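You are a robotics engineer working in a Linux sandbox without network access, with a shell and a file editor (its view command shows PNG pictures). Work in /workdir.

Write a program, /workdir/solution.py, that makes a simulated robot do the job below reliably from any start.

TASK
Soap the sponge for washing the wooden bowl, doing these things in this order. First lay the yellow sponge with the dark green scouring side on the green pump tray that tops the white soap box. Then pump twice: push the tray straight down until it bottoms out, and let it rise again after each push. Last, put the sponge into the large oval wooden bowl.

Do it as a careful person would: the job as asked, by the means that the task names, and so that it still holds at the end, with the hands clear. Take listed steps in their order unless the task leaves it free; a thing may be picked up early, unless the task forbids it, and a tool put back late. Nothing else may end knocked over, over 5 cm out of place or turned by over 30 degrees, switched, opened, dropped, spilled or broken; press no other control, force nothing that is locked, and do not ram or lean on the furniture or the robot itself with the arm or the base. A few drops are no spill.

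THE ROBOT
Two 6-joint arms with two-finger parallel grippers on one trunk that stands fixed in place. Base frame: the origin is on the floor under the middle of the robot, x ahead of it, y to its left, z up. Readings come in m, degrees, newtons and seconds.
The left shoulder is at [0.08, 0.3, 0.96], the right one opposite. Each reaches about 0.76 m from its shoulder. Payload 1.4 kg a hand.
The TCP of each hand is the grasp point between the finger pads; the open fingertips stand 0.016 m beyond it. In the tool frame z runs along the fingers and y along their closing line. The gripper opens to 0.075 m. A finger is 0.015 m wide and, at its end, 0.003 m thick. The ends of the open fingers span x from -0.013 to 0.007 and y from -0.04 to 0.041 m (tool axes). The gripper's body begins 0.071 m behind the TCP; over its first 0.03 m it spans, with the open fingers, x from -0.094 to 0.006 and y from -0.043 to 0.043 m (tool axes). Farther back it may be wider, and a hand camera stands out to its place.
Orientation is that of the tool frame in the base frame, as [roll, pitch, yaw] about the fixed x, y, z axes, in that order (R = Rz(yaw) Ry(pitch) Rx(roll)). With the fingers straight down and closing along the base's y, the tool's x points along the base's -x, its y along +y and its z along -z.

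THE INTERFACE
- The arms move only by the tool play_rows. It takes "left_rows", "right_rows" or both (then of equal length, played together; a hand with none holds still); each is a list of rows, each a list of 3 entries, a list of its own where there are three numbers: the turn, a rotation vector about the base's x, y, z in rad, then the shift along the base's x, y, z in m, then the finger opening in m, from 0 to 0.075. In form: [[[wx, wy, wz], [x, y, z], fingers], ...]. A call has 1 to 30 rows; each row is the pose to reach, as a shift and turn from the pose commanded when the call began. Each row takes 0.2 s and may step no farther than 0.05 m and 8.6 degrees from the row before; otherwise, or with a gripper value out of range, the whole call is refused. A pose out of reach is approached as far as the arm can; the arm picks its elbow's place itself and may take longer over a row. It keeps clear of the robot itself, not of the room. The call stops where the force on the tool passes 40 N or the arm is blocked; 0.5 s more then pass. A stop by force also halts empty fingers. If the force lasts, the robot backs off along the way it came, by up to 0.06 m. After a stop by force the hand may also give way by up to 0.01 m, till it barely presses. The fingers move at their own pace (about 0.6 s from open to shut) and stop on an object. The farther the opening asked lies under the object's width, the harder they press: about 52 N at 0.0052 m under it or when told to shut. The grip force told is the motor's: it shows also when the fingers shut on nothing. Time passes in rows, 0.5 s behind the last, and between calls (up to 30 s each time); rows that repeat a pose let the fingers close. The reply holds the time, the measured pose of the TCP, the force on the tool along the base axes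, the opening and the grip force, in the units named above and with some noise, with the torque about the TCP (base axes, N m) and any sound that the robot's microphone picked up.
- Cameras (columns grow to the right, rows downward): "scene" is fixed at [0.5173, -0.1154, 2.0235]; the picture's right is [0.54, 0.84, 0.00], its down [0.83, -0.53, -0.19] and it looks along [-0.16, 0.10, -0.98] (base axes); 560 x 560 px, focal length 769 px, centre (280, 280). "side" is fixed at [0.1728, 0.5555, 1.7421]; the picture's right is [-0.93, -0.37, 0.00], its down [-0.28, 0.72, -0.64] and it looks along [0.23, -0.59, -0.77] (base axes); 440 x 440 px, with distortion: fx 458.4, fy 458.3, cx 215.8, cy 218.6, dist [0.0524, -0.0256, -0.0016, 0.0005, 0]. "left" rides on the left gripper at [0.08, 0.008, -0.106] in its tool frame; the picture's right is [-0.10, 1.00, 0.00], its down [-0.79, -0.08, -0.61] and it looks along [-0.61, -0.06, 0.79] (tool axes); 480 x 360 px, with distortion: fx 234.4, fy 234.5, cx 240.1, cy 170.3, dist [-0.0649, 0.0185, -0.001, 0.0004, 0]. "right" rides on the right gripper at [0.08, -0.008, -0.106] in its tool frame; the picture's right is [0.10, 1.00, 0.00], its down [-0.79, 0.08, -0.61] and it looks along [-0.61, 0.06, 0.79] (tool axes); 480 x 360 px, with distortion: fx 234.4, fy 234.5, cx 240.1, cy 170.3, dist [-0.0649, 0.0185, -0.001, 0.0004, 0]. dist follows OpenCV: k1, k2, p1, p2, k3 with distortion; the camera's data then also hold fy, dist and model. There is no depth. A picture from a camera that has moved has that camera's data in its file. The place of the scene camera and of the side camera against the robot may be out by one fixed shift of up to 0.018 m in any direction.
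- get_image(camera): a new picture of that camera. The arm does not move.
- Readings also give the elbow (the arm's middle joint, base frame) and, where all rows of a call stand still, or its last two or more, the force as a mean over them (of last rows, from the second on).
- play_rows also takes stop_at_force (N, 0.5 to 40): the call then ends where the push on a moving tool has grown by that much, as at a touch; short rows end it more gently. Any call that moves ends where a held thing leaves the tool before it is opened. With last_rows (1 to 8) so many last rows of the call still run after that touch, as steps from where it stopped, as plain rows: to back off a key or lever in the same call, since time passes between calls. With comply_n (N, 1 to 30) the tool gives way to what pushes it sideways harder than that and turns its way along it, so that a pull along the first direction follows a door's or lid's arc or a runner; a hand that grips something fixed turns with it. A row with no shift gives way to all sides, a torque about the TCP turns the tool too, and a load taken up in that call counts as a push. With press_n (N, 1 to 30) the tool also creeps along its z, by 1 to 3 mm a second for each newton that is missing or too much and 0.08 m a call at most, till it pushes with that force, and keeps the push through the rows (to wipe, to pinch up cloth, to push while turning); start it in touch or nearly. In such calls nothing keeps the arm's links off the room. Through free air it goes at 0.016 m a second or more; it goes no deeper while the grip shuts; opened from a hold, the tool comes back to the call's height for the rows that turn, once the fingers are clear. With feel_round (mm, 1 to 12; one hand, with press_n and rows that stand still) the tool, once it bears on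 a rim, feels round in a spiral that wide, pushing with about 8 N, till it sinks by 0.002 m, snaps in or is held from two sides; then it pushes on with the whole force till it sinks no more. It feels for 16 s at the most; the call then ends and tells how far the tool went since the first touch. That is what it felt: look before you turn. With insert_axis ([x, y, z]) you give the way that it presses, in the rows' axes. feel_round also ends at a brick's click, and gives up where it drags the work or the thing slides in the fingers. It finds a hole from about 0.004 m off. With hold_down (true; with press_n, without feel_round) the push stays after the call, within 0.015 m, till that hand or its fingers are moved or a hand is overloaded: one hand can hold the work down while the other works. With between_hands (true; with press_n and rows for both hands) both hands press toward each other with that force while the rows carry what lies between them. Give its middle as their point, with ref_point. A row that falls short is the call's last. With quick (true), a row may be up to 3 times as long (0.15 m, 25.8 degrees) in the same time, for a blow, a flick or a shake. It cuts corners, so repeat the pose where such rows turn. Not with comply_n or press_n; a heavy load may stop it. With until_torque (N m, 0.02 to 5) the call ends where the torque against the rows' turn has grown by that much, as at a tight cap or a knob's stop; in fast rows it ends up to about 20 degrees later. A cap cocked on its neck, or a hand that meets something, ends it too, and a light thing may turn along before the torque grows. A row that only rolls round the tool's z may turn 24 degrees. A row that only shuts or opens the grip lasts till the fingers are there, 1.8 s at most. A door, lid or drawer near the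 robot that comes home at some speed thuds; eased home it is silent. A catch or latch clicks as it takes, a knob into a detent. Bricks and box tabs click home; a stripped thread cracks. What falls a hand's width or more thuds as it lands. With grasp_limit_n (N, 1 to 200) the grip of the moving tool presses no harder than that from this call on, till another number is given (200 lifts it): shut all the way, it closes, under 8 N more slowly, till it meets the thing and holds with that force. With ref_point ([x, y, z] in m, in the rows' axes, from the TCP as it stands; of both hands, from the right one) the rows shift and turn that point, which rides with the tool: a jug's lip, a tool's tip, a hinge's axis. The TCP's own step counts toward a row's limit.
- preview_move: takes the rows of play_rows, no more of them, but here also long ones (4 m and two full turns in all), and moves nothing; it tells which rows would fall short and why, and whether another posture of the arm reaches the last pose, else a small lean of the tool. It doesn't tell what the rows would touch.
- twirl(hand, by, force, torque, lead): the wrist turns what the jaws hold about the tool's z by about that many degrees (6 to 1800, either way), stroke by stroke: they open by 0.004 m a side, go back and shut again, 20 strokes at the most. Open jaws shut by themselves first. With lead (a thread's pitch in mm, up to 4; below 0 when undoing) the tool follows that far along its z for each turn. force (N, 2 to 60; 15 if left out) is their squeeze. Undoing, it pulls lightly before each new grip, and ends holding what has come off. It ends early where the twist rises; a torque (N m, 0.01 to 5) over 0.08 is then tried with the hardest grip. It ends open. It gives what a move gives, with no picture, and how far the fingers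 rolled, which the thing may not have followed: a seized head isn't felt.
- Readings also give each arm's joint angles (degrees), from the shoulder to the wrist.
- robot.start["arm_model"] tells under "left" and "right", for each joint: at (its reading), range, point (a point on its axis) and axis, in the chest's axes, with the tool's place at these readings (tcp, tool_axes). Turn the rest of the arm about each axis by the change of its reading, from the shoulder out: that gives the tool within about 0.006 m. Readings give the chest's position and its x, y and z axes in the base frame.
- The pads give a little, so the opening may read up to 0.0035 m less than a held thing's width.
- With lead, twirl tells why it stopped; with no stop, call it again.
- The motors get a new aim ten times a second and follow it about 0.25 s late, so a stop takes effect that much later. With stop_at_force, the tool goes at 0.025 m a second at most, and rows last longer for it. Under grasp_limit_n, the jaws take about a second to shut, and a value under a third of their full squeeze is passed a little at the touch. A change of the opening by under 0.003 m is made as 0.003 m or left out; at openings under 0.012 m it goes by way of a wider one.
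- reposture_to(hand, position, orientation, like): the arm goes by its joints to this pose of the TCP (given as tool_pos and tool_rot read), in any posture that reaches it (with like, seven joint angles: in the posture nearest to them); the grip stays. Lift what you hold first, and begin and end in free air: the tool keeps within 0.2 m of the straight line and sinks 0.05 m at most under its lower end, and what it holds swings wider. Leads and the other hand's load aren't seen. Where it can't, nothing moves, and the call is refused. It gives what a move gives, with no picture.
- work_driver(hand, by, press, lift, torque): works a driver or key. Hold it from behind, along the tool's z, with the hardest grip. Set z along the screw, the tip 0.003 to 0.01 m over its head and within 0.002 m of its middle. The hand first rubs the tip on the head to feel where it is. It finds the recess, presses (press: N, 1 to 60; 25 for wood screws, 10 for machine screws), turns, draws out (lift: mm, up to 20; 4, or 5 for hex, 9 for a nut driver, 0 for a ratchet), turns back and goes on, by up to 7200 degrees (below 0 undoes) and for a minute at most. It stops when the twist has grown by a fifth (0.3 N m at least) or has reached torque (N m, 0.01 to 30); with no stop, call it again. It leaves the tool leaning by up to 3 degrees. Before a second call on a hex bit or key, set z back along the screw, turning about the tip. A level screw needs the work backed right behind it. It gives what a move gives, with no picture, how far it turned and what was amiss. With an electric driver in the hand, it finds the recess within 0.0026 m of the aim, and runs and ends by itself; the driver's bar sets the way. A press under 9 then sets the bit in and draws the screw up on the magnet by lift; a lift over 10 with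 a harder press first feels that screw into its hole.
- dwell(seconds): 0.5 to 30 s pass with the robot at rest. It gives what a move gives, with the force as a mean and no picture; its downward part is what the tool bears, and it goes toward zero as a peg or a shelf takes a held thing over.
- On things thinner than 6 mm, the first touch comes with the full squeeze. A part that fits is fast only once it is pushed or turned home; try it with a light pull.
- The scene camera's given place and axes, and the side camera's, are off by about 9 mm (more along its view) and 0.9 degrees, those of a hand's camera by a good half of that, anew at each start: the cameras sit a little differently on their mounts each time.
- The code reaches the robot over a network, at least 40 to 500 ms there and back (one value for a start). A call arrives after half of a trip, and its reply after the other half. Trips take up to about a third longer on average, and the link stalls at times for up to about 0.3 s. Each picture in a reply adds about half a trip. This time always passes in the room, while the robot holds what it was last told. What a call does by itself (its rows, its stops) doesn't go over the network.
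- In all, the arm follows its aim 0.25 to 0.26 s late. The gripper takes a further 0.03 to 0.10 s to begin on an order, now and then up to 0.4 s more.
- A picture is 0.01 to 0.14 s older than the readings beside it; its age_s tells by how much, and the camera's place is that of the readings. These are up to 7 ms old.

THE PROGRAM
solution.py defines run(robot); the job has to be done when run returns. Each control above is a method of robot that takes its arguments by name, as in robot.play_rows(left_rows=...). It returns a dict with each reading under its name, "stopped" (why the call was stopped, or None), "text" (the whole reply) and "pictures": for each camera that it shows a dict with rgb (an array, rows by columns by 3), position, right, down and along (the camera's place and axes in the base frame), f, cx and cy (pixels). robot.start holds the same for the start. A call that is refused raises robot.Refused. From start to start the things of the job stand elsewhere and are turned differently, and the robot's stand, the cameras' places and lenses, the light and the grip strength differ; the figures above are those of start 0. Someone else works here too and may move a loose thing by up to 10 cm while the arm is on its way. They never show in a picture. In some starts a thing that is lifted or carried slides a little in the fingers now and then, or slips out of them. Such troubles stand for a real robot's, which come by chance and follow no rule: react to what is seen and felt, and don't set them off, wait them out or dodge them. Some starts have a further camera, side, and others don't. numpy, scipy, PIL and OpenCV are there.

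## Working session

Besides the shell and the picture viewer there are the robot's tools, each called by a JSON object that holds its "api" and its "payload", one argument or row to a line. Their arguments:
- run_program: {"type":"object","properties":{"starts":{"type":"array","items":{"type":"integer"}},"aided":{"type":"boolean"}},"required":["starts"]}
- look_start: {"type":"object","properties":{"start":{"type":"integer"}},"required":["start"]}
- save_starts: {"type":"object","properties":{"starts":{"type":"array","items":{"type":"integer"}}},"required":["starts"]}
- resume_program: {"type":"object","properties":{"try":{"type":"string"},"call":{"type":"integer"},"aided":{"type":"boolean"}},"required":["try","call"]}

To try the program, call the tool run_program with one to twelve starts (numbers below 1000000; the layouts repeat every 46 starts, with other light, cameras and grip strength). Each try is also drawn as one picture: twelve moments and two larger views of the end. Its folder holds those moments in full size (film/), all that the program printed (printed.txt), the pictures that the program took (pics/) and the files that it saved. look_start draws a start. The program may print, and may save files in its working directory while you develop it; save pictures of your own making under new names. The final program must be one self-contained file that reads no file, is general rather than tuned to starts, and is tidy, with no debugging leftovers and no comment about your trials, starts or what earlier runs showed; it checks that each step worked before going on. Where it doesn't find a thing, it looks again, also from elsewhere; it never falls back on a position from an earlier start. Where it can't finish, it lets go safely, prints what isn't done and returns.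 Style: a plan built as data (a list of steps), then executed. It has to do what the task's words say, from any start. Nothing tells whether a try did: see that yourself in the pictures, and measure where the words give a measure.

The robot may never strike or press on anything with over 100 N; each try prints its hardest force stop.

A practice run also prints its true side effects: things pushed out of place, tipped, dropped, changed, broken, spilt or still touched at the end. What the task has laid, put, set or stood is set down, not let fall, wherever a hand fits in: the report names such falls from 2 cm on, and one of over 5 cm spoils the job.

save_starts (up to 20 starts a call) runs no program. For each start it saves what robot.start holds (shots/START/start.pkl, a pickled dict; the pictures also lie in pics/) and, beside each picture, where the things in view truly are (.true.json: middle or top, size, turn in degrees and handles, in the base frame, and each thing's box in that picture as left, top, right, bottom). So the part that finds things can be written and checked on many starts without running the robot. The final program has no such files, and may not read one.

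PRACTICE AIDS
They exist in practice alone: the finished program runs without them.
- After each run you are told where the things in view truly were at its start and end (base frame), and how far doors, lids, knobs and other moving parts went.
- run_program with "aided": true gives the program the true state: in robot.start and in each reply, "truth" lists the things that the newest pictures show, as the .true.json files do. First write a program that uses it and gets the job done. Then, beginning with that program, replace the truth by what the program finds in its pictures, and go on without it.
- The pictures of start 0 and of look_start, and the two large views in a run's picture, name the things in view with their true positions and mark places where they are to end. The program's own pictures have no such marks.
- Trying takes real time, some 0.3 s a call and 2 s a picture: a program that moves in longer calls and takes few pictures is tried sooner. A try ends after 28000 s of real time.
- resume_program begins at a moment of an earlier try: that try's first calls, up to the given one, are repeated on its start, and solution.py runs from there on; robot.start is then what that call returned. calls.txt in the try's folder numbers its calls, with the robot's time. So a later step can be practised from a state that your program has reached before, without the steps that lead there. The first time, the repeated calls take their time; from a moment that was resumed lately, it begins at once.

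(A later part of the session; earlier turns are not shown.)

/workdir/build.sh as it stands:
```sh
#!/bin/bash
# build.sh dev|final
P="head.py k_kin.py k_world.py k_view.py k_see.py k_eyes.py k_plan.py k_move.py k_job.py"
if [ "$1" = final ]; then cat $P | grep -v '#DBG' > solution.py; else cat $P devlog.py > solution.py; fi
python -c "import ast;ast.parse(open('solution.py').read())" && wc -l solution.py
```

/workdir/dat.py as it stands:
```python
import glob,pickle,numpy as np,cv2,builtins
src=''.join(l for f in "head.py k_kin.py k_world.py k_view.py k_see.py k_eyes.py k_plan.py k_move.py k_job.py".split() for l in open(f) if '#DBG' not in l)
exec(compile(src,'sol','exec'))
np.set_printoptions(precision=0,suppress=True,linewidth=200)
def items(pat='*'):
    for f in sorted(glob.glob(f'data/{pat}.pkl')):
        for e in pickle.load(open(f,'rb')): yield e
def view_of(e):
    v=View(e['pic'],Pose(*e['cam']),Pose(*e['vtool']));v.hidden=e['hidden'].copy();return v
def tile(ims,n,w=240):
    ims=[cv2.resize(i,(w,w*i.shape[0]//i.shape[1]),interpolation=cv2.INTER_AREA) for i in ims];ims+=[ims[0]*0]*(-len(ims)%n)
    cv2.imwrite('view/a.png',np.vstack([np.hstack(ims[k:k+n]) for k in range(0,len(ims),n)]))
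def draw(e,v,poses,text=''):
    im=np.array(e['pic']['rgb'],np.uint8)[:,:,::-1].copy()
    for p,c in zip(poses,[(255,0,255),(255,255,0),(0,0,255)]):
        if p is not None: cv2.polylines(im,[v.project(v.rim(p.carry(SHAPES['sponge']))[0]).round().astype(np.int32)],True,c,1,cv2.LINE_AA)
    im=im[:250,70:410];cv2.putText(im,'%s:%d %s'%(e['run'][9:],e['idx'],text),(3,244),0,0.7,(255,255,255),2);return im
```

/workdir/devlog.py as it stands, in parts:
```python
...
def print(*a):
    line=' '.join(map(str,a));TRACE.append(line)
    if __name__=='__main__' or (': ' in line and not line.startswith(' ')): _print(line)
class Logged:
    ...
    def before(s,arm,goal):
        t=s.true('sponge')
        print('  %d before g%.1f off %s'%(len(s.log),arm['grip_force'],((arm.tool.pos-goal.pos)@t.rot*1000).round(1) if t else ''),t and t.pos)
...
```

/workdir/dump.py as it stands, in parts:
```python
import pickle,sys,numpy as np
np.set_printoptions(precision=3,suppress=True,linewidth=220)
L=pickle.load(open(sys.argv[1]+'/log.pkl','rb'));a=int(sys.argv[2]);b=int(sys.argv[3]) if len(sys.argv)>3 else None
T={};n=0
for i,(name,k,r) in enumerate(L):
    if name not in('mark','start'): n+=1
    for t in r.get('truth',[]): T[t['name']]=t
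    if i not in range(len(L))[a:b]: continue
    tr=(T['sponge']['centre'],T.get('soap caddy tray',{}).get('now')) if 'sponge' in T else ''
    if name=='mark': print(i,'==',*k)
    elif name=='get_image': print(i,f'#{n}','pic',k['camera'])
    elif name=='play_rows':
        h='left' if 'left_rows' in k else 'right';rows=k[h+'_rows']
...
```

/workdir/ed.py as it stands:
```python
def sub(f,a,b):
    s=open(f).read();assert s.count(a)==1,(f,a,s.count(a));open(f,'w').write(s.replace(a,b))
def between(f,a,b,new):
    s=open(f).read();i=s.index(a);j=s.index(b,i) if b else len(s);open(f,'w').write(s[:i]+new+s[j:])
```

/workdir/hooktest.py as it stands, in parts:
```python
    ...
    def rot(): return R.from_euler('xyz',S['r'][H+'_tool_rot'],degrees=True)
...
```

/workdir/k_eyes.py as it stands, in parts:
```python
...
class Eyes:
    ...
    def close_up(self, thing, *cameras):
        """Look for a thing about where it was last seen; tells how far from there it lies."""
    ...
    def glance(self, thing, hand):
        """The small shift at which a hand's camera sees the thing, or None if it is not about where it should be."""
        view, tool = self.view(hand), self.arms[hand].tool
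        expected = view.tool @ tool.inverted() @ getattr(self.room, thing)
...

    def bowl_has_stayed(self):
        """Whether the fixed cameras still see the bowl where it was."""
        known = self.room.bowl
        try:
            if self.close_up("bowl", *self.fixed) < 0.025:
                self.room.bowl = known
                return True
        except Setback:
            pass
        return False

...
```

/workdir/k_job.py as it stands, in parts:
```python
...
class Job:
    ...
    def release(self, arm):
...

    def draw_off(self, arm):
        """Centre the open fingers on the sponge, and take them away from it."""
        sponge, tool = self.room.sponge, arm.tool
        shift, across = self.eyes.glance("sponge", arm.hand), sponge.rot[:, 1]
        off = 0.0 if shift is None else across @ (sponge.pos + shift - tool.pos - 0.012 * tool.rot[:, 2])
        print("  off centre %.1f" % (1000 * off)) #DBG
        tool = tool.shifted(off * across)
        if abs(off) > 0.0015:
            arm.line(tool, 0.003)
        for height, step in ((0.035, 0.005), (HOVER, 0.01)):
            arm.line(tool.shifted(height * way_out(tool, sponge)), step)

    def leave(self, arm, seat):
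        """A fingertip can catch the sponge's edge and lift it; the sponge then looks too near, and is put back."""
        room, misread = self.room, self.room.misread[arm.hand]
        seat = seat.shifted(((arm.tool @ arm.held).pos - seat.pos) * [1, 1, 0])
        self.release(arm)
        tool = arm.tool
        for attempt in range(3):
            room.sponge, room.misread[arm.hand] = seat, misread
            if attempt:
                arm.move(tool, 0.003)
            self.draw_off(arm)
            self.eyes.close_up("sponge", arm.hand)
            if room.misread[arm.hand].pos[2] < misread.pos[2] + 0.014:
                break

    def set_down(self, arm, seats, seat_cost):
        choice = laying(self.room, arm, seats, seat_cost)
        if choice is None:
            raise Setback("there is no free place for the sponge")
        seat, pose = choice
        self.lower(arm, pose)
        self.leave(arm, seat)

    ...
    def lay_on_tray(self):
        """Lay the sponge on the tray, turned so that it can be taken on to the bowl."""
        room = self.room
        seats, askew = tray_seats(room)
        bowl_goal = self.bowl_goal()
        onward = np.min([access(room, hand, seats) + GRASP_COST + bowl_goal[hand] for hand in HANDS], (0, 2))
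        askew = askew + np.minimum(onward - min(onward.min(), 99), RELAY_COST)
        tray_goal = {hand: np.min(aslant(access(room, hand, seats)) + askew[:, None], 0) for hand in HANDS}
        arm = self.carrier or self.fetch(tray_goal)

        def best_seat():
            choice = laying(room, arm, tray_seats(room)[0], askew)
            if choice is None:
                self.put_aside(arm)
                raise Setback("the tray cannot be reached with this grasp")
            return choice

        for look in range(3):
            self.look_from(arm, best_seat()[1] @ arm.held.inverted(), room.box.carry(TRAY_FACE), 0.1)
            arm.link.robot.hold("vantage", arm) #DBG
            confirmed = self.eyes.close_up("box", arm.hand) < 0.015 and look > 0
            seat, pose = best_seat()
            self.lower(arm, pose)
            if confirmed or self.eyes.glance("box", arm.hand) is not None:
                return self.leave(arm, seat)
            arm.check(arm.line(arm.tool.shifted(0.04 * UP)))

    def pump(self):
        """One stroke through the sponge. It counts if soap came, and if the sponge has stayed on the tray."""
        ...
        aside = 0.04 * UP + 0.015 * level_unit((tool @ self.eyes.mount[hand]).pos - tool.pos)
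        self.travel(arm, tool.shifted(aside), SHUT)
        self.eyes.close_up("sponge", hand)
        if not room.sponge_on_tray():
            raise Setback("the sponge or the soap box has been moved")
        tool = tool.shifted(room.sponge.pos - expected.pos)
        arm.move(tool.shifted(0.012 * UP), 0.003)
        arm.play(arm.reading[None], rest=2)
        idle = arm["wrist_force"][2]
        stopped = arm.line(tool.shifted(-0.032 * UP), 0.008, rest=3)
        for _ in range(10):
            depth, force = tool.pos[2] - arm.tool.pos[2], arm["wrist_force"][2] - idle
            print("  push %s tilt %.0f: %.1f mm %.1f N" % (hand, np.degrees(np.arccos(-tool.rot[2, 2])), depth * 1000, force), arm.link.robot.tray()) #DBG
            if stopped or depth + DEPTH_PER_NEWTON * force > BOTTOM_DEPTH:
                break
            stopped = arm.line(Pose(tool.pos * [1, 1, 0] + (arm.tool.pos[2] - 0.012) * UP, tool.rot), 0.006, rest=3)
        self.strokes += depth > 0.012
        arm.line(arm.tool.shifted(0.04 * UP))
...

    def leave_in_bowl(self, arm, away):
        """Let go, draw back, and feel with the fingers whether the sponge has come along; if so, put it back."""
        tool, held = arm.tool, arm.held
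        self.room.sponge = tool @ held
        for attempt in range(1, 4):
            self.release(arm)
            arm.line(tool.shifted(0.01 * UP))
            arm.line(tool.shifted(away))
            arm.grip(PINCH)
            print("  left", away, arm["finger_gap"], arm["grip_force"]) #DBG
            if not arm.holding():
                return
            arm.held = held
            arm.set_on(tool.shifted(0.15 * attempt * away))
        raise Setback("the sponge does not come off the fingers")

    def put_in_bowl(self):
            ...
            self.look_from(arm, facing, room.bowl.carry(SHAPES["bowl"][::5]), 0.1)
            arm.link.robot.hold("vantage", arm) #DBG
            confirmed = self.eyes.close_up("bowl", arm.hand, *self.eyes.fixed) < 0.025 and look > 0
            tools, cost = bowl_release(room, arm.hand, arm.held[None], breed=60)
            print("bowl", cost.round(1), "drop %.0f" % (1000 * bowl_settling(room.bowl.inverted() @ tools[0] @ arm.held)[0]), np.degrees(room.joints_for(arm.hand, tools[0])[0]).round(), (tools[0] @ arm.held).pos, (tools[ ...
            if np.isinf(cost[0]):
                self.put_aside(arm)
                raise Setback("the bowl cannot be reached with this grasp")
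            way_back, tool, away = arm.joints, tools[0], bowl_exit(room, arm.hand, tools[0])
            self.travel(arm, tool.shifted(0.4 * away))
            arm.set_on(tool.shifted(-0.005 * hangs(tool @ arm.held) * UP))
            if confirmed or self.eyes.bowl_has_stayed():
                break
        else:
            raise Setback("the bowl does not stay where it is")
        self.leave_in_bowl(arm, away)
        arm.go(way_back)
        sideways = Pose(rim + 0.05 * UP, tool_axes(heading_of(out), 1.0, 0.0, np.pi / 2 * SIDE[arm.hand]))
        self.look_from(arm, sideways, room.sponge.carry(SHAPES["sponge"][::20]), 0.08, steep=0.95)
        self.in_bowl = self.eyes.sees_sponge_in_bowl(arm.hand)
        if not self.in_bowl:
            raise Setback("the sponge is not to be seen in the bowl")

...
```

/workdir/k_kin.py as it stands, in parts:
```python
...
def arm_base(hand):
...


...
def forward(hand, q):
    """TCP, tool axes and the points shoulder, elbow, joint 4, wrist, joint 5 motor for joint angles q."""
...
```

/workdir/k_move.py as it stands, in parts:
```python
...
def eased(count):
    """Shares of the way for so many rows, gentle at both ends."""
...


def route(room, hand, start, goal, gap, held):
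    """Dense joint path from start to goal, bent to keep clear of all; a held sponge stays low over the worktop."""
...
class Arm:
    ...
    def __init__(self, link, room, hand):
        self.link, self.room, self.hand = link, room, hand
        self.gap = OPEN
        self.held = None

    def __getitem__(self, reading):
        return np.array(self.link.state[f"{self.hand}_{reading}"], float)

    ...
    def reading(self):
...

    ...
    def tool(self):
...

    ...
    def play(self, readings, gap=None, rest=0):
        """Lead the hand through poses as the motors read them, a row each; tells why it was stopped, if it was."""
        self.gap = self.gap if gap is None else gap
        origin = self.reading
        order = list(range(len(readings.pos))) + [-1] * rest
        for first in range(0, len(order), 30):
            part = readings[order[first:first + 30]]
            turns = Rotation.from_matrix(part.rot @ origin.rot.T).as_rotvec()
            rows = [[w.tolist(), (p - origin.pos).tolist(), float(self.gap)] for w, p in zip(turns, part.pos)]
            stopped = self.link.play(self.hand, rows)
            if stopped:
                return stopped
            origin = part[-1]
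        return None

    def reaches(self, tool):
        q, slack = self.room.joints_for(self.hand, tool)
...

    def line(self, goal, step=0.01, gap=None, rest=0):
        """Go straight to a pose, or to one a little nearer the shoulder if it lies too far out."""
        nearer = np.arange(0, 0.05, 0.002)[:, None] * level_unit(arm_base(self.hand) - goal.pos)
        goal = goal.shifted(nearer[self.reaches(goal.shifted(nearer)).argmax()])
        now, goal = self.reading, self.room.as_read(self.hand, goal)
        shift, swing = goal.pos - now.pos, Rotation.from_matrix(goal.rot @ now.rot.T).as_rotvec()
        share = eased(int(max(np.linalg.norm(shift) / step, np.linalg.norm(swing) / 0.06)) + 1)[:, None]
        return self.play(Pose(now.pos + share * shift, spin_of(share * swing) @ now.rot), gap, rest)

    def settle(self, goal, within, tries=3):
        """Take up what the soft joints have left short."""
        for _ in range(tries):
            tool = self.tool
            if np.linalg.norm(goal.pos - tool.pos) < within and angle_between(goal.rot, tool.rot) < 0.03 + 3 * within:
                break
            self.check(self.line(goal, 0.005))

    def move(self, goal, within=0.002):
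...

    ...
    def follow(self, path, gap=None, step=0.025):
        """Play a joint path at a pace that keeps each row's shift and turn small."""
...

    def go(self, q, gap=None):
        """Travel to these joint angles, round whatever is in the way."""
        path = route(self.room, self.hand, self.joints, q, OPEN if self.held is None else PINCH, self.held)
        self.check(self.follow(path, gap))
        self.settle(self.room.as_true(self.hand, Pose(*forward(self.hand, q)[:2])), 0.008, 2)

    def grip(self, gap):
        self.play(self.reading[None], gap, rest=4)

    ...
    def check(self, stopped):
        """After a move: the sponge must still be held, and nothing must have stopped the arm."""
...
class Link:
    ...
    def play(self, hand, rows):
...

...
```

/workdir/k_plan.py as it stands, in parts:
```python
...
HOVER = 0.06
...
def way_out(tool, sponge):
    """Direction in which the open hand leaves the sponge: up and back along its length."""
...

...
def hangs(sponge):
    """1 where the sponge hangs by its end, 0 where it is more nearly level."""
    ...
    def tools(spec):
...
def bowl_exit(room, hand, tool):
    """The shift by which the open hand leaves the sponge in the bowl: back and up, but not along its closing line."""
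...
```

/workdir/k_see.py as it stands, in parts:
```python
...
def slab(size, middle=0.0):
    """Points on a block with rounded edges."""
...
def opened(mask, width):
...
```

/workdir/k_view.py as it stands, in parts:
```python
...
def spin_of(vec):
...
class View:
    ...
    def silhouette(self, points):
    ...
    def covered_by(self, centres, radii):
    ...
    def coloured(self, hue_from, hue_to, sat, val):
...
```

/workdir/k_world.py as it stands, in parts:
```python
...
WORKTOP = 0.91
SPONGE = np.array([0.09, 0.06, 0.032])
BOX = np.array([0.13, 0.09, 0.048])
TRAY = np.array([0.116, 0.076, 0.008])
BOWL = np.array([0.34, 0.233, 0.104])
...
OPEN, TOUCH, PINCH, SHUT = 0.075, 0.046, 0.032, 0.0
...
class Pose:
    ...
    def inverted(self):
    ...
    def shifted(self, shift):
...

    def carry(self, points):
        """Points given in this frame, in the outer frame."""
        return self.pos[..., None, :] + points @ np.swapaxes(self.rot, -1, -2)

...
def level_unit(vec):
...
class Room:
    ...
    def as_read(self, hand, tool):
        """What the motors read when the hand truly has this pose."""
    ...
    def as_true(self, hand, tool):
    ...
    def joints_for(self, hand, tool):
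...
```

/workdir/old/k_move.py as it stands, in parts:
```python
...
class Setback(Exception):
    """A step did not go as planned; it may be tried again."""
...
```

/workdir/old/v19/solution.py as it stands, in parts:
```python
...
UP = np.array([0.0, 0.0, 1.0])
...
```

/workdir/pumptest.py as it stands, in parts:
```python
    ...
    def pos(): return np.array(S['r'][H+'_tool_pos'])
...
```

```bash
cd /workdir && cat > t.py <<'EOF'
from ed import *
sub('k_move.py','''        self.held = None

    def __getitem__''','''        self.held = None
        self.ordered = Pose(np.zeros(3), np.eye(3))  # the sum of all orders, of which the soft joints keep back some

    def __getitem__''')
sub('k_move.py','''            if stopped:
                return stopped
            origin = part[-1]
''','''            if stopped:
                return stopped
            self.ordered = self.ordered.changed(origin, part[-1])
            origin = part[-1]
''')
between('k_move.py','    def line(self, goal','    def settle(','''    def straight(self, goal, step, gap=None, rest=0):
        """Go straight to a pose as the motors read it."""
        now = self.reading
        shift, swing = goal.pos - now.pos, Rotation.from_matrix(goal.rot @ now.rot.T).as_rotvec()
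        share = eased(int(max(np.linalg.norm(shift) / step, np.linalg.norm(swing) / 0.06)) + 1)[:, None]
        return self.play(Pose(now.pos + share * shift, spin_of(share * swing) @ now.rot), gap, rest)

    def line(self, goal, step=0.01, gap=None, rest=0):
        """Go straight to a pose, or to one a little nearer the shoulder if it lies too far out."""
        nearer = np.arange(0, 0.05, 0.002)[:, None] * level_unit(arm_base(self.hand) - goal.pos)
        goal = goal.shifted(nearer[self.reaches(goal.shifted(nearer)).argmax()])
        return self.straight(self.room.as_read(self.hand, goal), step, gap, rest)

    def retrace(self, ordered):
        """Take back what has been ordered since, so that a pressing arm unbends along the way it came."""
        self.straight(self.reading.changed(self.ordered, ordered), 0.012)

''')
sub('k_world.py','''    def carry(self, points):''','''    def changed(self, before, after):
        """This pose with the shift and the turn that lead from before to after."""
        return Pose(self.pos + after.pos - before.pos, after.rot @ before.rot.T @ self.rot)

    def carry(self, points):''')
sub('k_job.py','''        idle = arm["wrist_force"][2]
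''','''        idle, poised = arm["wrist_force"][2], arm.ordered
''')
sub('k_job.py','''        arm.line(arm.tool.shifted(0.04 * UP))
        arm.move(tool.shifted(aside), 0.008)
''','''        if stopped:
            arm.line(arm.tool.shifted(0.04 * UP))
        else:
            arm.retrace(poised.shifted(0.015 * UP))
        arm.move(tool.shifted(aside), 0.008)
''')
EOF
python t.py && grep -n "line(.*gap\|line(.*OPEN\|line(.*SHUT" k_*.py; cat harvest.py; cat hooktest.py | head -40; ls data | head -40
```

```text
k_move.py:94:    def line(self, goal, step=0.01, gap=None, rest=0):
# replays logged runs with the build that made them and keeps every close look at the sponge
import sys,pickle,numpy as np,types,inspect
for d in sys.argv[1:]:
    src=open(f'runs/{d}/solution.py').read().replace('robot.save()','pass')
    m=types.ModuleType('m');sys.modules['m']=m;exec(compile(src,'sol','exec'),m.__dict__)
    L=pickle.load(open(f'runs/{d}/log.pkl','rb'));calls=[(i,e) for i,e in enumerate(L) if e[0] in('play_rows','get_image')]
    class R:
        Refused=type('Refused',(Exception,),{});start=L[0][2];i=0
        def nxt(s,**k):
            s.idx,e=calls[s.i];s.i+=1;s.last=e[2];return e[2]
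        play_rows=get_image=nxt
    r=R();out=[];view=m.Eyes.view
    def spy(self,camera):
        v=view(self,camera);st=[f.function for f in inspect.stack()[1:6]]
        fr=next((f for f in inspect.stack()[1:4] if f.function in('close_up','glance')),None)
        if fr and fr.frame.f_locals['thing']=='sponge':
            a=self.arms[camera];t=self.link.robot.true('sponge');P=lambda p:(p.pos,p.rot)
            out.append(dict(run=d,idx=r.idx,kind=fr.function,by=st[st.index(fr.function)+1],hand=camera,pic=r.last['pictures'][camera],cam=(v.pos,v.axes.T),vtool=P(v.tool),tool=P(a.tool),hidden=v.hidden,
              known=P(self.room.sponge),box=P(self.room.box),soaped=self.soaped,true=P(t),top=self.link.robot.T['sponge']['top_z'],gap=a['finger_gap']))
        return v
    m.Eyes.view=spy;m.print=lambda *a:None
    m.run(r);pickle.dump(out,open(f'data/{d}.pkl','wb'));print(d,r.i,len(calls),len(out),flush=True)
import numpy as np
from scipy.spatial.transform import Rotation as R
np.set_printoptions(precision=1,suppress=True)
H='left'
def eased(count):
    t = np.arange(1, count + 1) / count
    return t - np.sin(2 * np.pi * t) / (2 * np.pi) * 0.8
def run(robot):
    S={'r':robot.start}
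    def pos(): return np.array(S['r'][H+'_tool_pos'])
    def rot(): return R.from_euler('xyz',S['r'][H+'_tool_rot'],degrees=True)
    def sp():
        t=next(t for t in S['r']['truth'] if t['name']=='sponge');return np.array(t['centre']),t['top_z']
    R0=rot();p0=pos();s0=sp()[0]
    def line(goal,step,gap=0.075):
        d=goal-pos();w=(R0*rot().inv()).as_rotvec()
        S['r']=robot.play_rows(**{H+'_rows':[[list(w*k),list(d*k),gap] for k in eased(int(np.linalg.norm(d)/step)+1)]})
    z=R0.as_matrix()[:,2];y=R0.as_matrix()[:,1];y=y*[1,1,0];y/=np.linalg.norm(y);f=z*[1,1,0];f/=np.linalg.norm(f);up=np.array([0,0,1.])
    unit=lambda v:v/np.linalg.norm(v)
    ways={'out':unit(up-0.6*(z@f)*f),'up':up,'axis':-z}
    def rel(): return (sp()[0]-s0)@np.array([f,y,up]).T*1000
    side=1
    for name,step in [('out',0.01),('out',0.003),('axis',0.01),('up',0.01),('axis',0.003)]:
        for push in (0.006,0.006,0.009,0.009):
            base=p0+(sp()[0]-s0)*[1,1,0]
            line(base+side*push*y,0.004);line(base+side*push*y,0.004)
            a=rel();p=pos()
            line(p+0.035/ways[name][2]*ways[name],step)
            hooked=sp()[0][2]>s0[2]+0.002
            print(name,step,side*push,'lat %.1f'%((p-base)@y*1000),a,rel(),'HOOKED' if hooked else '')
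            if hooked:
                line(p,0.005);print('   down',rel())
                line(p-side*0.005*y,0.004);print('   aside',rel())
                line(pos()+0.035*ways['out'],0.004);print('   up',rel())
                if sp()[0][2]>s0[2]+0.002:
                    line(p,0.005);line(p,0.005,0.04);line(p,0.005,0.04);line(p,0.005);line(p,0.005);print('   pinched',rel())
                    line(pos()+0.035*ways['out'],0.004);print('   up',rel())
            if abs(rel()[2])>4: print('lost');return
            base=p0+(sp()[0]-s0)*[1,1,0]
            line(base+0.032*ways['out'],0.005);line(base+0.032*ways['out'],0.005);line(base,0.005);line(base,0.005)
027_start57.pkl
027_start60.pkl
027_start64.pkl
027_start67.pkl
027_start68.pkl
027_start69.pkl
027_start70.pkl
027_start71.pkl
027_start72.pkl
027_start73.pkl
027_start74.pkl
027_start75.pkl
028_start76.pkl
028_start77.pkl
028_start78.pkl
028_start79.pkl
028_start80.pkl
028_start81.pkl
028_start82.pkl
028_start83.pkl
028_start84.pkl
028_start85.pkl
028_start86.pkl
028_start87.pkl
```

```bash
cd /workdir && export OMP_NUM_THREADS=1 && cat > t.py <<'EOF'
from ed import *
sub('k_move.py','def straight(self, goal, step, gap=None, rest=0):','def straight(self, goal, step, rest=0):')
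sub('k_move.py','@ now.rot), gap, rest)','@ now.rot), rest=rest)')
sub('k_move.py','def line(self, goal, step=0.01, gap=None, rest=0):','def line(self, goal, step=0.01, rest=0):')
sub('k_move.py','goal), step, gap, rest)','goal), step, rest)')
EOF
python t.py; cat > hookfeat.py <<'EOF'
from dat import *
ims=[];n=0
for e in items():
    if e['by']!='leave': continue
    v=view_of(e);tool=Pose(*e['tool']);known=Pose(*e['known']);box=Pose(*e['box']);T=v.tool@tool.inverted()
    sp=v.coloured(40,175,0.3,0.08)
    exp=v.silhouette((T@known).carry(slab(SPONGE+0.02)))
    tray=v.silhouette((T@box).carry(slab(TRAY+0.02,BOX[2]-0.004)))
    out=[]
    for s in(-1,1):
        disc=v.covered_by(v.tool.carry(np.array([[-0.002,s*0.0375,0.016]])),[0.006])
        out.append('%2.0f/%2.0f/%2.0f'%(100*(disc&sp).sum()/disc.sum(),100*(disc&sp&~exp).sum()/disc.sum(),100*(disc&sp&~exp&~tray).sum()/disc.sum()))
    if any(not o.startswith(' 0') for o in out):
        print(e['run'],e['idx'],out);ims.append(draw(e,v,[T@known]))
    n+=1
print(n);tile(ims,4,340)
EOF
python hookfeat.py
```

```text
027_start57 50 [' 2/ 2/ 2', ' 0/ 0/ 0']
027_start57 114 ['43/43/43', '14/14/14']
027_start60 68 ['38/38/38', '100/ 0/ 0']
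027_start64 58 ['83/83/83', '43/43/43']
027_start64 68 ['79/79/79', '41/41/41']
027_start64 151 ['44/44/44', '19/19/19']
027_start67 67 ['23/23/23', ' 3/ 0/ 0']
027_start68 46 ['39/39/39', '19/19/19']
027_start69 50 ['71/71/71', '18/18/18']
027_start70 49 ['35/35/35', '77/77/77']
027_start70 111 ['32/32/32', '26/26/26']
027_start71 55 ['15/15/15', '100/100/100']
027_start72 53 ['75/75/75', '19/19/19']
027_start72 118 ['22/22/22', ' 0/ 0/ 0']
027_start73 52 ['79/79/79', '31/31/31']
027_start73 120 ['30/30/30', ' 6/ 6/ 6']
027_start74 43 ['43/ 7/ 7', '36/36/36']
027_start74 78 ['26/26/26', '77/77/77']
027_start75 41 ['35/35/35', '12/12/12']
027_start75 83 ['52/52/52', '16/16/16']
027_start75 143 ['53/53/53', '14/14/14']
028_start76 50 ['17/17/17', '33/33/33']
028_start77 49 ['75/75/75', '94/94/94']
028_start77 127 ['42/42/42', '25/25/25']
028_start78 48 ['36/36/36', ' 0/ 0/ 0']
028_start78 107 ['31/31/31', ' 0/ 0/ 0']
028_start79 53 ['34/34/34', '100/100/100']
028_start80 85 [' 0/ 0/ 0', '40/40/40']
028_start80 177 [' 0/ 0/ 0', ' 1/ 1/ 1']
028_start81 137 ['46/46/46', '28/28/28']
028_start82 53 ['100/100/100', '67/67/67']
028_start82 133 ['76/76/76', '55/55/ 0']
028_start83 47 ['41/41/41', '99/99/99']
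028_start84 48 ['13/13/13', ' 0/ 0/ 0']
028_start84 85 ['86/86/86', '31/31/31']
028_start84 154 ['27/27/27', ' 0/ 0/ 0']
028_start85 54 ['38/38/38', '11/11/11']
028_start85 113 ['65/65/65', ' 0/ 0/ 0']
028_start86 47 ['100/100/100', '68/68/68']
028_start86 112 ['48/48/48', '35/35/35']
028_start87 53 [' 0/ 0/ 0', '67/67/67']
028_start87 125 ['15/15/15', ' 3/ 3/ 3']
42
```

```bash
cd /workdir && export OMP_NUM_THREADS=1 && sed -i 's/coloured(40,175,0.3,0.08)/coloured(80,175,0.3,0.1)/' hookfeat.py && python hookfeat.py
```

```text
027_start60 68 [' 0/ 0/ 0', '42/ 0/ 0']
027_start74 43 [' 3/ 0/ 0', ' 0/ 0/ 0']
028_start82 133 [' 0/ 0/ 0', '18/18/ 0']
028_start83 47 [' 1/ 1/ 1', ' 0/ 0/ 0']
42
```

View /workdir/view/a.png

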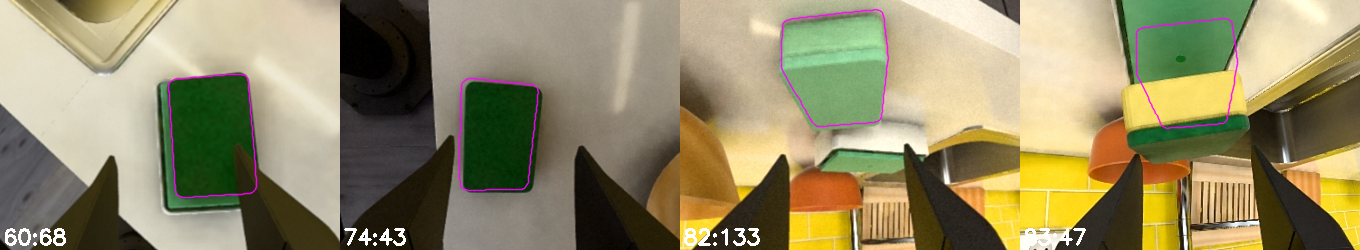

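```bash
cd /workdir && export OMP_NUM_THREADS=1 && cat > hookfeat.py <<'EOF'
from dat import *
import re
ims=[];n=0
for e in items():
    if e['by']!='leave': continue
    v=view_of(e);tool=Pose(*e['tool']);known=Pose(*e['known']);box=Pose(*e['box']);T=v.tool@tool.inverted()
    sp=opened(v.coloured(80,175,0.2,0.1)&~v.hidden,5)>0
    o=[]
    for m in (0.016,0.024,0.03):
        exp=v.silhouette((T@known).carry(slab(SPONGE+m)))
        tray=v.silhouette((T@box).carry(slab(TRAY+m,BOX[2]-0.004)))
        near=v.covered_by(v.tool.carry(np.array([[0,s*0.02,0.016] for s in(-1,1)])),[0.035]*2)
        o.append((sp&near&~exp&~tray).sum())
    mer=[l for l in open('runs/%s/trace.txt'%e['run']) if l.startswith('  %d saw'%e['idx'])]
    print(e['run'],e['idx'],o,mer[0].strip()[:70] if mer else '')
    if o[0]: ims.append(draw(e,v,[T@known,]))
tile(ims,4,340)
EOF
python hookfeat.py
```

```text
027_start57 50 [np.int64(0), np.int64(0), np.int64(0)] 50 saw sponge 0.57 d[-9 -2  0] -3° mis z11 [2 1 0]
027_start57 114 [np.int64(0), np.int64(0), np.int64(0)] 114 saw sponge 1.00 d[-3  0  0] -2° mis z11 [1 0 0] S
027_start60 68 [np.int64(0), np.int64(0), np.int64(0)] 68 saw sponge 0.62 d[-14 -16   1] -0° mis z17 [ 1 -1  1]
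027_start64 58 [np.int64(0), np.int64(0), np.int64(0)] 58 saw sponge 0.23 d[ 132 -183    6] -43° mis z25 [-4 -4  0]
027_start64 68 [np.int64(0), np.int64(0), np.int64(0)] 68 saw sponge 0.51 d[ 3 -2  1] -3° mis z-5 [1 6 3]
027_start64 151 [np.int64(0), np.int64(0), np.int64(0)] 151 saw sponge 1.00 d[ 3 20 -2] -0° mis z-0 [4 4 0] S
027_start67 67 [np.int64(0), np.int64(0), np.int64(0)] 67 saw sponge 0.91 d[-3  3 -2] 1° mis z8 [0 0 0]
027_start68 46 [np.int64(0), np.int64(0), np.int64(0)] 46 saw sponge 0.80 d[2 5 2] -1° mis z10 [ 1 -1  0]
027_start69 50 [np.int64(0), np.int64(0), np.int64(0)] 50 saw sponge 0.55 d[ 6 -7 -2] 1° mis z-1 [-1  6  0]
027_start70 49 [np.int64(0), np.int64(0), np.int64(0)] 49 saw sponge 0.85 d[0 4 0] -0° mis z8 [-1  1  0]
027_start70 111 [np.int64(0), np.int64(0), np.int64(0)] 111 saw sponge 0.61 d[-4 -1 -1] 0° mis z7 [-2  2  0] S
027_start71 55 [np.int64(0), np.int64(0), np.int64(0)] 55 saw sponge 0.76 d[ 0 -1  1] 1° mis z13 [-2 -4  0]
027_start72 53 [np.int64(0), np.int64(0), np.int64(0)] 53 saw sponge 0.79 d[-3 -7 -3] 1° mis z2 [3 3 0]
027_start72 118 [np.int64(0), np.int64(0), np.int64(0)] 118 saw sponge 1.00 d[-7 -6  1] 3° mis z14 [-3  1 -1] S
027_start73 52 [np.int64(0), np.int64(0), np.int64(0)] 52 saw sponge 0.76 d[ 0 -2  0] 1° mis z4 [0 2 0]
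027_start73 120 [np.int64(0), np.int64(0), np.int64(0)] 120 saw sponge 1.00 d[-3 -5  1] -2° mis z14 [-1  0  0] S
027_start74 43 [np.int64(0), np.int64(0), np.int64(0)] 43 saw sponge 0.88 d[2 2 0] 3° mis z13 [-1 -2  0]
027_start74 78 [np.int64(75), np.int64(0), np.int64(0)] 78 saw sponge 0.56 d[ 0 12  1] 2° mis z25 [ 3 -6  1]
027_start75 41 [np.int64(0), np.int64(0), np.int64(0)] 41 saw sponge 0.90 d[-1  0 -1] -1° mis z6 [1 2 0]
027_start75 83 [np.int64(25), np.int64(25), np.int64(25)] 83 saw sponge 0.73 d[1 5 0] 1° mis z6 [1 0 0]
027_start75 143 [np.int64(11), np.int64(0), np.int64(0)] 143 saw sponge 1.00 d[-3 -1  1] 1° mis z15 [-1  0  0] S
028_start76 50 [np.int64(0), np.int64(0), np.int64(0)] 50 saw sponge 0.38 d[ 7 -7 -1] 1° mis z1 [-9  4  1]
028_start77 49 [np.int64(0), np.int64(0), np.int64(0)] 49 saw sponge 0.72 d[-2  4 -1] 2° mis z3 [-2  4  0]
028_start77 127 [np.int64(0), np.int64(0), np.int64(0)] 127 saw sponge 1.00 d[-3  9 -1] 5° mis z6 [-2  3  0] S
028_start78 48 [np.int64(0), np.int64(0), np.int64(0)] 48 saw sponge 0.73 d[-2  8 -2] -0° mis z9 [0 2 0]
028_start78 107 [np.int64(0), np.int64(0), np.int64(0)] 107 saw sponge 1.00 d[-3  5  0] 1° mis z11 [-1  2  0] S
028_start79 53 [np.int64(0), np.int64(0), np.int64(0)] 53 saw sponge 0.49 d[-11  -2   4] -0° mis z32 [ 0 -3 -1]
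028_start80 85 [np.int64(0), np.int64(0), np.int64(0)] 85 saw sponge 0.79 d[  2 -13  -1] -1° mis z1 [0 4 1]
028_start80 177 [np.int64(209), np.int64(0), np.int64(0)] 177 saw sponge 0.84 d[ -8 -21   2] -1° mis z21 [-6 -2  0] S
028_start81 137 [np.int64(0), np.int64(0), np.int64(0)] 137 saw sponge 0.26 d[ 7 -2 -1] 3° mis z15 [ 5 -5  1]
028_start82 53 [np.int64(0), np.int64(0), np.int64(0)] 53 saw NONE 0.17 0.16 0.15 0.14 0.14
028_start82 133 [np.int64(0), np.int64(0), np.int64(0)] 133 saw sponge 1.00 d[-2 -1  0] -0° mis z9 [0 0 0] S
028_start83 47 [np.int64(712), np.int64(395), np.int64(239)] 47 saw sponge 0.26 d[-56 -32 -42] -5° mis z10 [-8 -6  0]
028_start84 48 [np.int64(0), np.int64(0), np.int64(0)] 48 saw sponge 0.87 d[ 0 10  0] -2° mis z12 [ 1 -3  0]
028_start84 85 [np.int64(0), np.int64(0), np.int64(0)] 85 saw sponge 0.67 d[ 1 -1 -2] -1° mis z-2 [1 4 0]
028_start84 154 [np.int64(0), np.int64(0), np.int64(0)] 154 saw sponge 1.00 d[-1 10 -1] -1° mis z4 [3 2 0] S
028_start85 54 [np.int64(0), np.int64(0), np.int64(0)] 54 saw sponge 0.75 d[ 2  6 -4] -1° mis z1 [3 3 0]
028_start85 113 [np.int64(0), np.int64(0), np.int64(0)] 113 saw sponge 0.61 d[-3 19 -3] -1° mis z-7 [3 5 0] S
028_start86 47 [np.int64(0), np.int64(0), np.int64(0)] 47 saw sponge 0.51 d[-7 -8  1] 2° mis z15 [-3  0  1]
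028_start86 112 [np.int64(0), np.int64(0), np.int64(0)] 112 saw sponge 1.00 d[-9 -7  1] 2° mis z14 [-4  2  0] S
028_start87 53 [np.int64(0), np.int64(0), np.int64(0)] 53 saw sponge 0.73 d[-1  6  2] 0° mis z15 [ 1 -2  1]
028_start87 125 [np.int64(0), np.int64(0), np.int64(0)] 125 saw sponge 1.00 d[-4 -3  0] 1° mis z10 [-1  0  1] S
```

```bash
cd /workdir && export OMP_NUM_THREADS=1 && grep -n "bowl" runs/028_start81/trace.txt | tail -20; cat tt.py; cat retreat.py
```

```text
1:== 1 #0 find the sponge, the soap box and the bowl
2:  13 saw box 0.83/0.72/0.70/0.66 d[ 3  2 -1] 1° bowl 0.84/0.62/0.59/0.59 d[7 4 1] 1° sponge 0.91/0.90/0.85/0.81 d[3 2 1] 0°
15:  42 saw box 0.70/0.84/0.72/0.48 d[ 4  4 -1] 1° bowl 0.83/0.61/0.60/0.58 d[6 7 1] 1° sponge 0.77/0.82/0.82/0.52 d[ 4  4 -2] 1°
29:  92 saw box 0.84/0.68/0.66/0.65 d[ 5  3 -2] 1° bowl 0.84/0.66/0.61/0.61 d[7 5 1] 1° sponge 0.83/0.79/0.74/0.66 d[5 4 2] 0°
69:== 171 #142 put the sponge into the bowl
84:  197 saw bowl 0.75/0.61/0.51 d[-4  0  2] 2° mis z22 [ 0 -5  2] S
85:bowl [5.9] drop 6 [ 3. 52. 38. 48. -4. 10.] [ 0.659 -0.25   0.962] [ 0.218 -0.153  0.964]
86:  206 saw bowl 0.48/0.22 d[-11   3   1] 2° S
88:  213 saw bowl 0.86/0.54/0.44 d[-3 -1  2] 2° mis z16 [-1 -6  1] S
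89:bowl [3.5] drop 3 [ -3.  52.  37.  50.  -8. -27.] [ 0.658 -0.325  0.957] [0.259 0.154 0.954]
92:  in bowl right 79.1
94:Done: the sponge is soaped and lies in the bowl.
import pickle,sys,numpy as np
L=pickle.load(open(sys.argv[1]+'/log.pkl','rb'))
for i in range(int(sys.argv[2]),int(sys.argv[3])):
    name,k,r=L[i]
    if 'truth' in r:
        print(i,name,r.get('time_s'),[(t['name'][:12],t.get('centre'),t.get('yaw'),t.get('top_z')) for t in r['truth'] if t['name'] in sys.argv[4:] ])
import glob,pickle,sys,numpy as np
np.set_printoptions(precision=0,suppress=True)
R=[]
for d in sorted(sum([glob.glob(f'runs/{p}') for p in sys.argv[1:]],[])):
    try: L=pickle.load(open(d+'/log.pkl','rb'));tr=open(d+'/trace.txt').read().split('\n')
    except Exception: continue
    def sp(i):
        while True:
            t=[t for t in L[i][2].get('truth',[]) if t['name']=='sponge']
            if t: return np.array(t[0]['centre'])
            i-=1
    for k,l in enumerate(tr[:-1]):
        if ' release ' in l and ' glance sponge ' in tr[k+1] and 'bowl' not in [x for x in tr[:k] if x[:4] in ('bowl','seat','fetc')][-1]:
            i=int(l.split()[0])+1;j=next(int(x.split()[0]) for x in tr[k+1:] if ' saw ' in x)
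            R.append((d[5:],i,(sp(i)-sp(i-1))*1000,(sp(j)-sp(i))*1000))
a=np.array([np.linalg.norm(r[3]) for r in R]);print(len(a),'moved >1.5:',(a>1.5).sum(),'>4:',(a>4).sum())
b=np.array([np.linalg.norm(r[2][:2]) for r in R]);print('sideways at release',np.percentile(b,[50,75,90,98]),'drop',np.percentile([-r[2][2] for r in R],[0,10,50,90,100]))
for r in R:
    if np.linalg.norm(r[3])>2.5: print(*r)
```

```bash
cd /workdir && export OMP_NUM_THREADS=1 && python dump.py runs/028_start81 190 216; python tt.py runs/028_start81 190 216 "wooden dough bowl"
```

```text
190 #185 pic right
191 #186 r 4 [0.   0.   0.03] -> [ 0.529 -0.043  1.033] [ 22  30  65  42  58 -36] F [-6.5, -1.6, -2.7] g 0.0308 11.0 [0.528, -0.044, 1.012] -0.0 
192 #187 pic right
193 #188 r 16 [-0.021 -0.146  0.11 ] -> [ 0.509 -0.185  1.136] [10 22 50 65 79  0] F [-7.2, -0.1, -6.1] g 0.0308 11.5 [0.51, -0.182, 1.115] -0.0 
194 #189 pic right
195 #190 pic right
196 #191 pic scene
197 #192 pic side
199 #194 r 26 [ 0.138 -0.069 -0.129] -> [ 0.649 -0.257  1.035] [ 3 45 39 49 87  9] F [0.2, 0.0, 4.4] g 0.0312 11.5 [0.651, -0.255, 1.016] -0.0 
200 #195 r 6 [-0.001  0.002 -0.028] -> [ 0.658 -0.259  1.011] [ 2 50 35 50 86 10] F [1.6, -1.0, 3.4] g 0.0308 11.6 [0.66, -0.259, 0.991] -0.0 
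201 #196 r 3 [-0.01   0.004 -0.003] -> [ 0.65  -0.258  0.991] [ 2 50 38 51 86 10] F [6.4, -0.7, 1.8] g 0.0312 12.0 [0.652, -0.258, 0.971] -0.0 
202 #197 r 3 [ 0.011  0.006 -0.008] -> [ 0.659 -0.254  0.998] [ 3 50 37 49 86 10] F [-11.9, -2.2, -2.0] g 0.0308 11.5 [0.661, -0.255, 0.979] -0.0 
203 #198 r 3 [ 0.002  0.003 -0.015] -> [ 0.662 -0.253  0.984] [ 3 51 39 46 86 10] F [-5.3, -1.5, 1.2] g 0.0308 11.7 [0.665, -0.254, 0.966] -0.0 
204 #199 r 2 [0.    0.    0.016] -> [ 0.665 -0.253  0.996] [ 3 53 32 50 86 10] F [-11.1, -3.7, -2.1] g 0.0308 11.6 [0.665, -0.255, 0.972] -0.0 
205 #200 pic scene
206 #201 pic side
208 #203 r 20 [-0.191  0.005  0.152] -> [ 0.458 -0.235  1.124] [ 7  6 72 60 82 -6] F [-1.3, 0.1, -2.6] g 0.0308 11.1 [0.459, -0.232, 1.103] -0.0 
209 #204 r 7 [ 0.016 -0.013  0.024] -> [ 0.474 -0.249  1.145] [ 4  6 70 57 81 -6] F [-2.6, 1.1, -3.4] g 0.0308 11.2 [0.477, -0.246, 1.123] -0.0 
210 #205 pic right
211 #206 pic right
212 #207 pic scene
213 #208 pic side
215 #210 r 25 [ 0.173 -0.078 -0.148] -> [ 0.649 -0.326  1.009] [ -3  48  38  52  82 -27] F [-4.7, 0.6, -1.1] g 0.0308 11.1 [0.65, -0.321, 0.985] -0.0 
190 get_image None [('wooden dough', [0.742, -0.262, 0.962], -179.0, None)]
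191 play_rows 328.0 [('wooden dough', [0.742, -0.262, 0.962], -179.0, None)]
192 get_image None [('wooden dough', [0.742, -0.262, 0.962], -179.0, None)]
193 play_rows 333.0 [('wooden dough', [0.742, -0.262, 0.962], -179.0, None)]
194 get_image None [('wooden dough', [0.742, -0.262, 0.962], -179.0, None)]
195 get_image None [('wooden dough', [0.742, -0.262, 0.962], -179.0, None)]
196 get_image None [('wooden dough', [0.742, -0.262, 0.962], -179.0, None)]
197 get_image None [('wooden dough', [0.742, -0.262, 0.962], -179.0, None)]
199 play_rows 341.2 [('wooden dough', [0.739, -0.318, 0.962], 170.0, None)]
200 play_rows 343.1 [('wooden dough', [0.738, -0.319, 0.962], 168.0, None)]
201 play_rows 344.4 [('wooden dough', [0.734, -0.309, 0.97], 171.0, None)]
202 play_rows 345.7 [('wooden dough', [0.733, -0.32, 0.964], 164.0, None)]
203 play_rows 347.0 [('wooden dough', [0.731, -0.317, 0.966], 164.0, None)]
204 play_rows 348.1 [('wooden dough', [0.731, -0.321, 0.963], 162.0, None)]
205 get_image None [('wooden dough', [0.731, -0.321, 0.962], 162.0, None)]
206 get_image None [('wooden dough', [0.731, -0.321, 0.962], 162.0, None)]
208 play_rows 354.9 [('wooden dough', [0.731, -0.321, 0.962], 162.0, None)]
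209 play_rows 357.0 [('wooden dough', [0.731, -0.321, 0.962], 162.0, None)]
210 get_image None [('wooden dough', [0.731, -0.321, 0.962], 162.0, None)]
211 get_image None [('wooden dough', [0.731, -0.321, 0.962], 162.0, None)]
212 get_image None [('wooden dough', [0.731, -0.321, 0.962], 162.0, None)]
213 get_image None [('wooden dough', [0.731, -0.321, 0.962], 162.0, None)]
215 play_rows 365.0 [('wooden dough', [0.731, -0.321, 0.962], 162.0, None)]
```

```bash
cd /workdir && export OMP_NUM_THREADS=1 && cat > t.py <<'EOF'
from ed import *
between('k_job.py','    def draw_off(self, arm):','    def set_down(','''    def draw_off(self, arm):
        """Take the open fingers away from the sponge in short legs, keeping them centred on it."""
        sponge, tool = self.room.sponge, arm.tool
        across, out = sponge.rot[:, 1], way_out(tool, sponge)
        for height in (0.0, 0.008, 0.016, 0.024, 0.033, 0.045, HOVER):
            shift = self.eyes.glance("sponge", arm.hand) if height in (0.0, 0.016) else None
            if shift is not None:
                tool = tool.shifted(across * (across @ (sponge.pos + shift - tool.pos - 0.012 * tool.rot[:, 2])))
            arm.line(tool.shifted(height * out), 0.004)
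            print("  leg %.0f: out %.0f side %.1f" % (1000 * height, 1000 * out @ (arm.tool.pos - tool.pos), 1000 * across @ (arm.tool.pos - tool.pos))) #DBG

    def leave(self, arm, seat):
        """A fingertip can catch the sponge's edge and lift it. If it shows there, or looks too near, it is put back."""
        room, misread = self.room, self.room.misread[arm.hand]
        seat = seat.shifted(((arm.tool @ arm.held).pos - seat.pos) * [1, 1, 0])
        self.release(arm)
        tool = arm.tool
        for attempt in range(4):
            room.sponge, room.misread[arm.hand] = seat, misread
            if attempt:
                arm.move(tool, 0.003)
            self.draw_off(arm)
            if attempt == 3 or not self.eyes.sees_sponge_caught(arm.hand):
                self.eyes.close_up("sponge", arm.hand)
                if room.misread[arm.hand].pos[2] < misread.pos[2] + 0.014 or attempt >= 2:
                    break

''')
sub('k_eyes.py','''    def bowl_has_stayed(self):''','''    def sees_sponge_caught(self, hand):
        """Whether there is green at the open fingertips that is neither the tray nor the sponge where it should lie."""
        view = self.view(hand)
        seen = view.tool @ self.arms[hand].tool.inverted()
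        green = opened(view.coloured(80, 175, 0.2, 0.1) & ~view.hidden, 5) > 0
        green &= view.covered_by(view.tool.carry(np.array([[0, -0.02, 0.016], [0, 0.02, 0.016]])), [0.035, 0.035])
        green &= ~view.silhouette((seen @ self.room.sponge).carry(slab(SPONGE + 0.024)))
        green &= ~view.silhouette((seen @ self.room.box).carry(slab(TRAY + 0.024, BOX[2] - TRAY[2] / 2)))
        print("  caught", green.sum()) #DBG
        return green.sum() > 130

    def bowl_has_stayed(self):''')
between('k_move.py','    def go(self, q, gap=None):','    def grip(','''    def way_to(self, q):
        return route(self.room, self.hand, self.joints, q, OPEN if self.held is None else PINCH, self.held)

    def tool_at(self, q):
        return self.room.as_true(self.hand, Pose(*forward(self.hand, q)[:2]))

    def go(self, q, gap=None):
        """Travel to these joint angles, round whatever is in the way."""
        self.check(self.follow(self.way_to(q), gap))
        self.settle(self.tool_at(q), 0.008, 2)

''')
sub('k_job.py','''    def leave_in_bowl(self, arm, away):''','''    def dip_into_bowl(self, arm, tool, away, sure):
        """Bring the sponge over the rim, down, and to rest; tells whether the bowl kept its place all the while."""
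        path = arm.way_to(self.room.joints_for(arm.hand, tool.shifted(0.4 * away))[0])
        high = (arm.tool_at(path) @ arm.held).pos[:, 2] > WORKTOP + BOWL[2] + 0.035
        rest = tool.shifted(-0.005 * hangs(tool @ arm.held) * UP)
        for move, goal in ((arm.go, path[np.flatnonzero(high).max(initial=0)]), (arm.go, path[-1]), (arm.set_on, rest)):
            move(goal)
            if not (sure or self.eyes.bowl_has_stayed()):
                return False
        return True

    def leave_in_bowl(self, arm, away):''')
between('k_job.py','''            way_back, tool, away =''','''        else:
            raise Setback("the bowl does not''','''            way_back, away = arm.joints, bowl_exit(room, arm.hand, tools[0])
            if self.dip_into_bowl(arm, tools[0], away, confirmed):
                break
''')
EOF
python t.py && ./build.sh dev && awk 'length>120 && !/#DBG/' k_*.py | grep -v '^\s*$' | head
```

```text
1777 solution.py
        return ((p[:, 0] > min(s.first.pos[0], r.box.pos[0]) + 0.02) & (p[:, 1] < max(s.first.pos[1], r.box.pos[1] - 0.05))
                & (p[:, 1] > r.right_end() + 0.12) & (box_distance(r.box.local(p), BOX * [.5, .5, 1]) > 0.075) & (bowl_distance(r.bowl.local(p + 0.08 * UP)) > 0.075))
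```

```bash
cd /workdir && export OMP_NUM_THREADS=1 && cat > t.py <<'EOF'
from ed import *
sub('k_job.py','''        for attempt in range(4):
            room.sponge, room.misread''','''        for attempt in range(3):
            room.sponge, room.misread''')
between('k_job.py','''            if attempt == 3 or not self''','''    def set_down(''','''            if attempt < 2 and self.eyes.sees_sponge_caught(arm.hand):
                continue
            self.eyes.close_up("sponge", arm.hand)
            if room.misread[arm.hand].pos[2] < misread.pos[2] + 0.014:
                break

''')
EOF
python t.py && ./build.sh dev
```

```text
1778 solution.py
```

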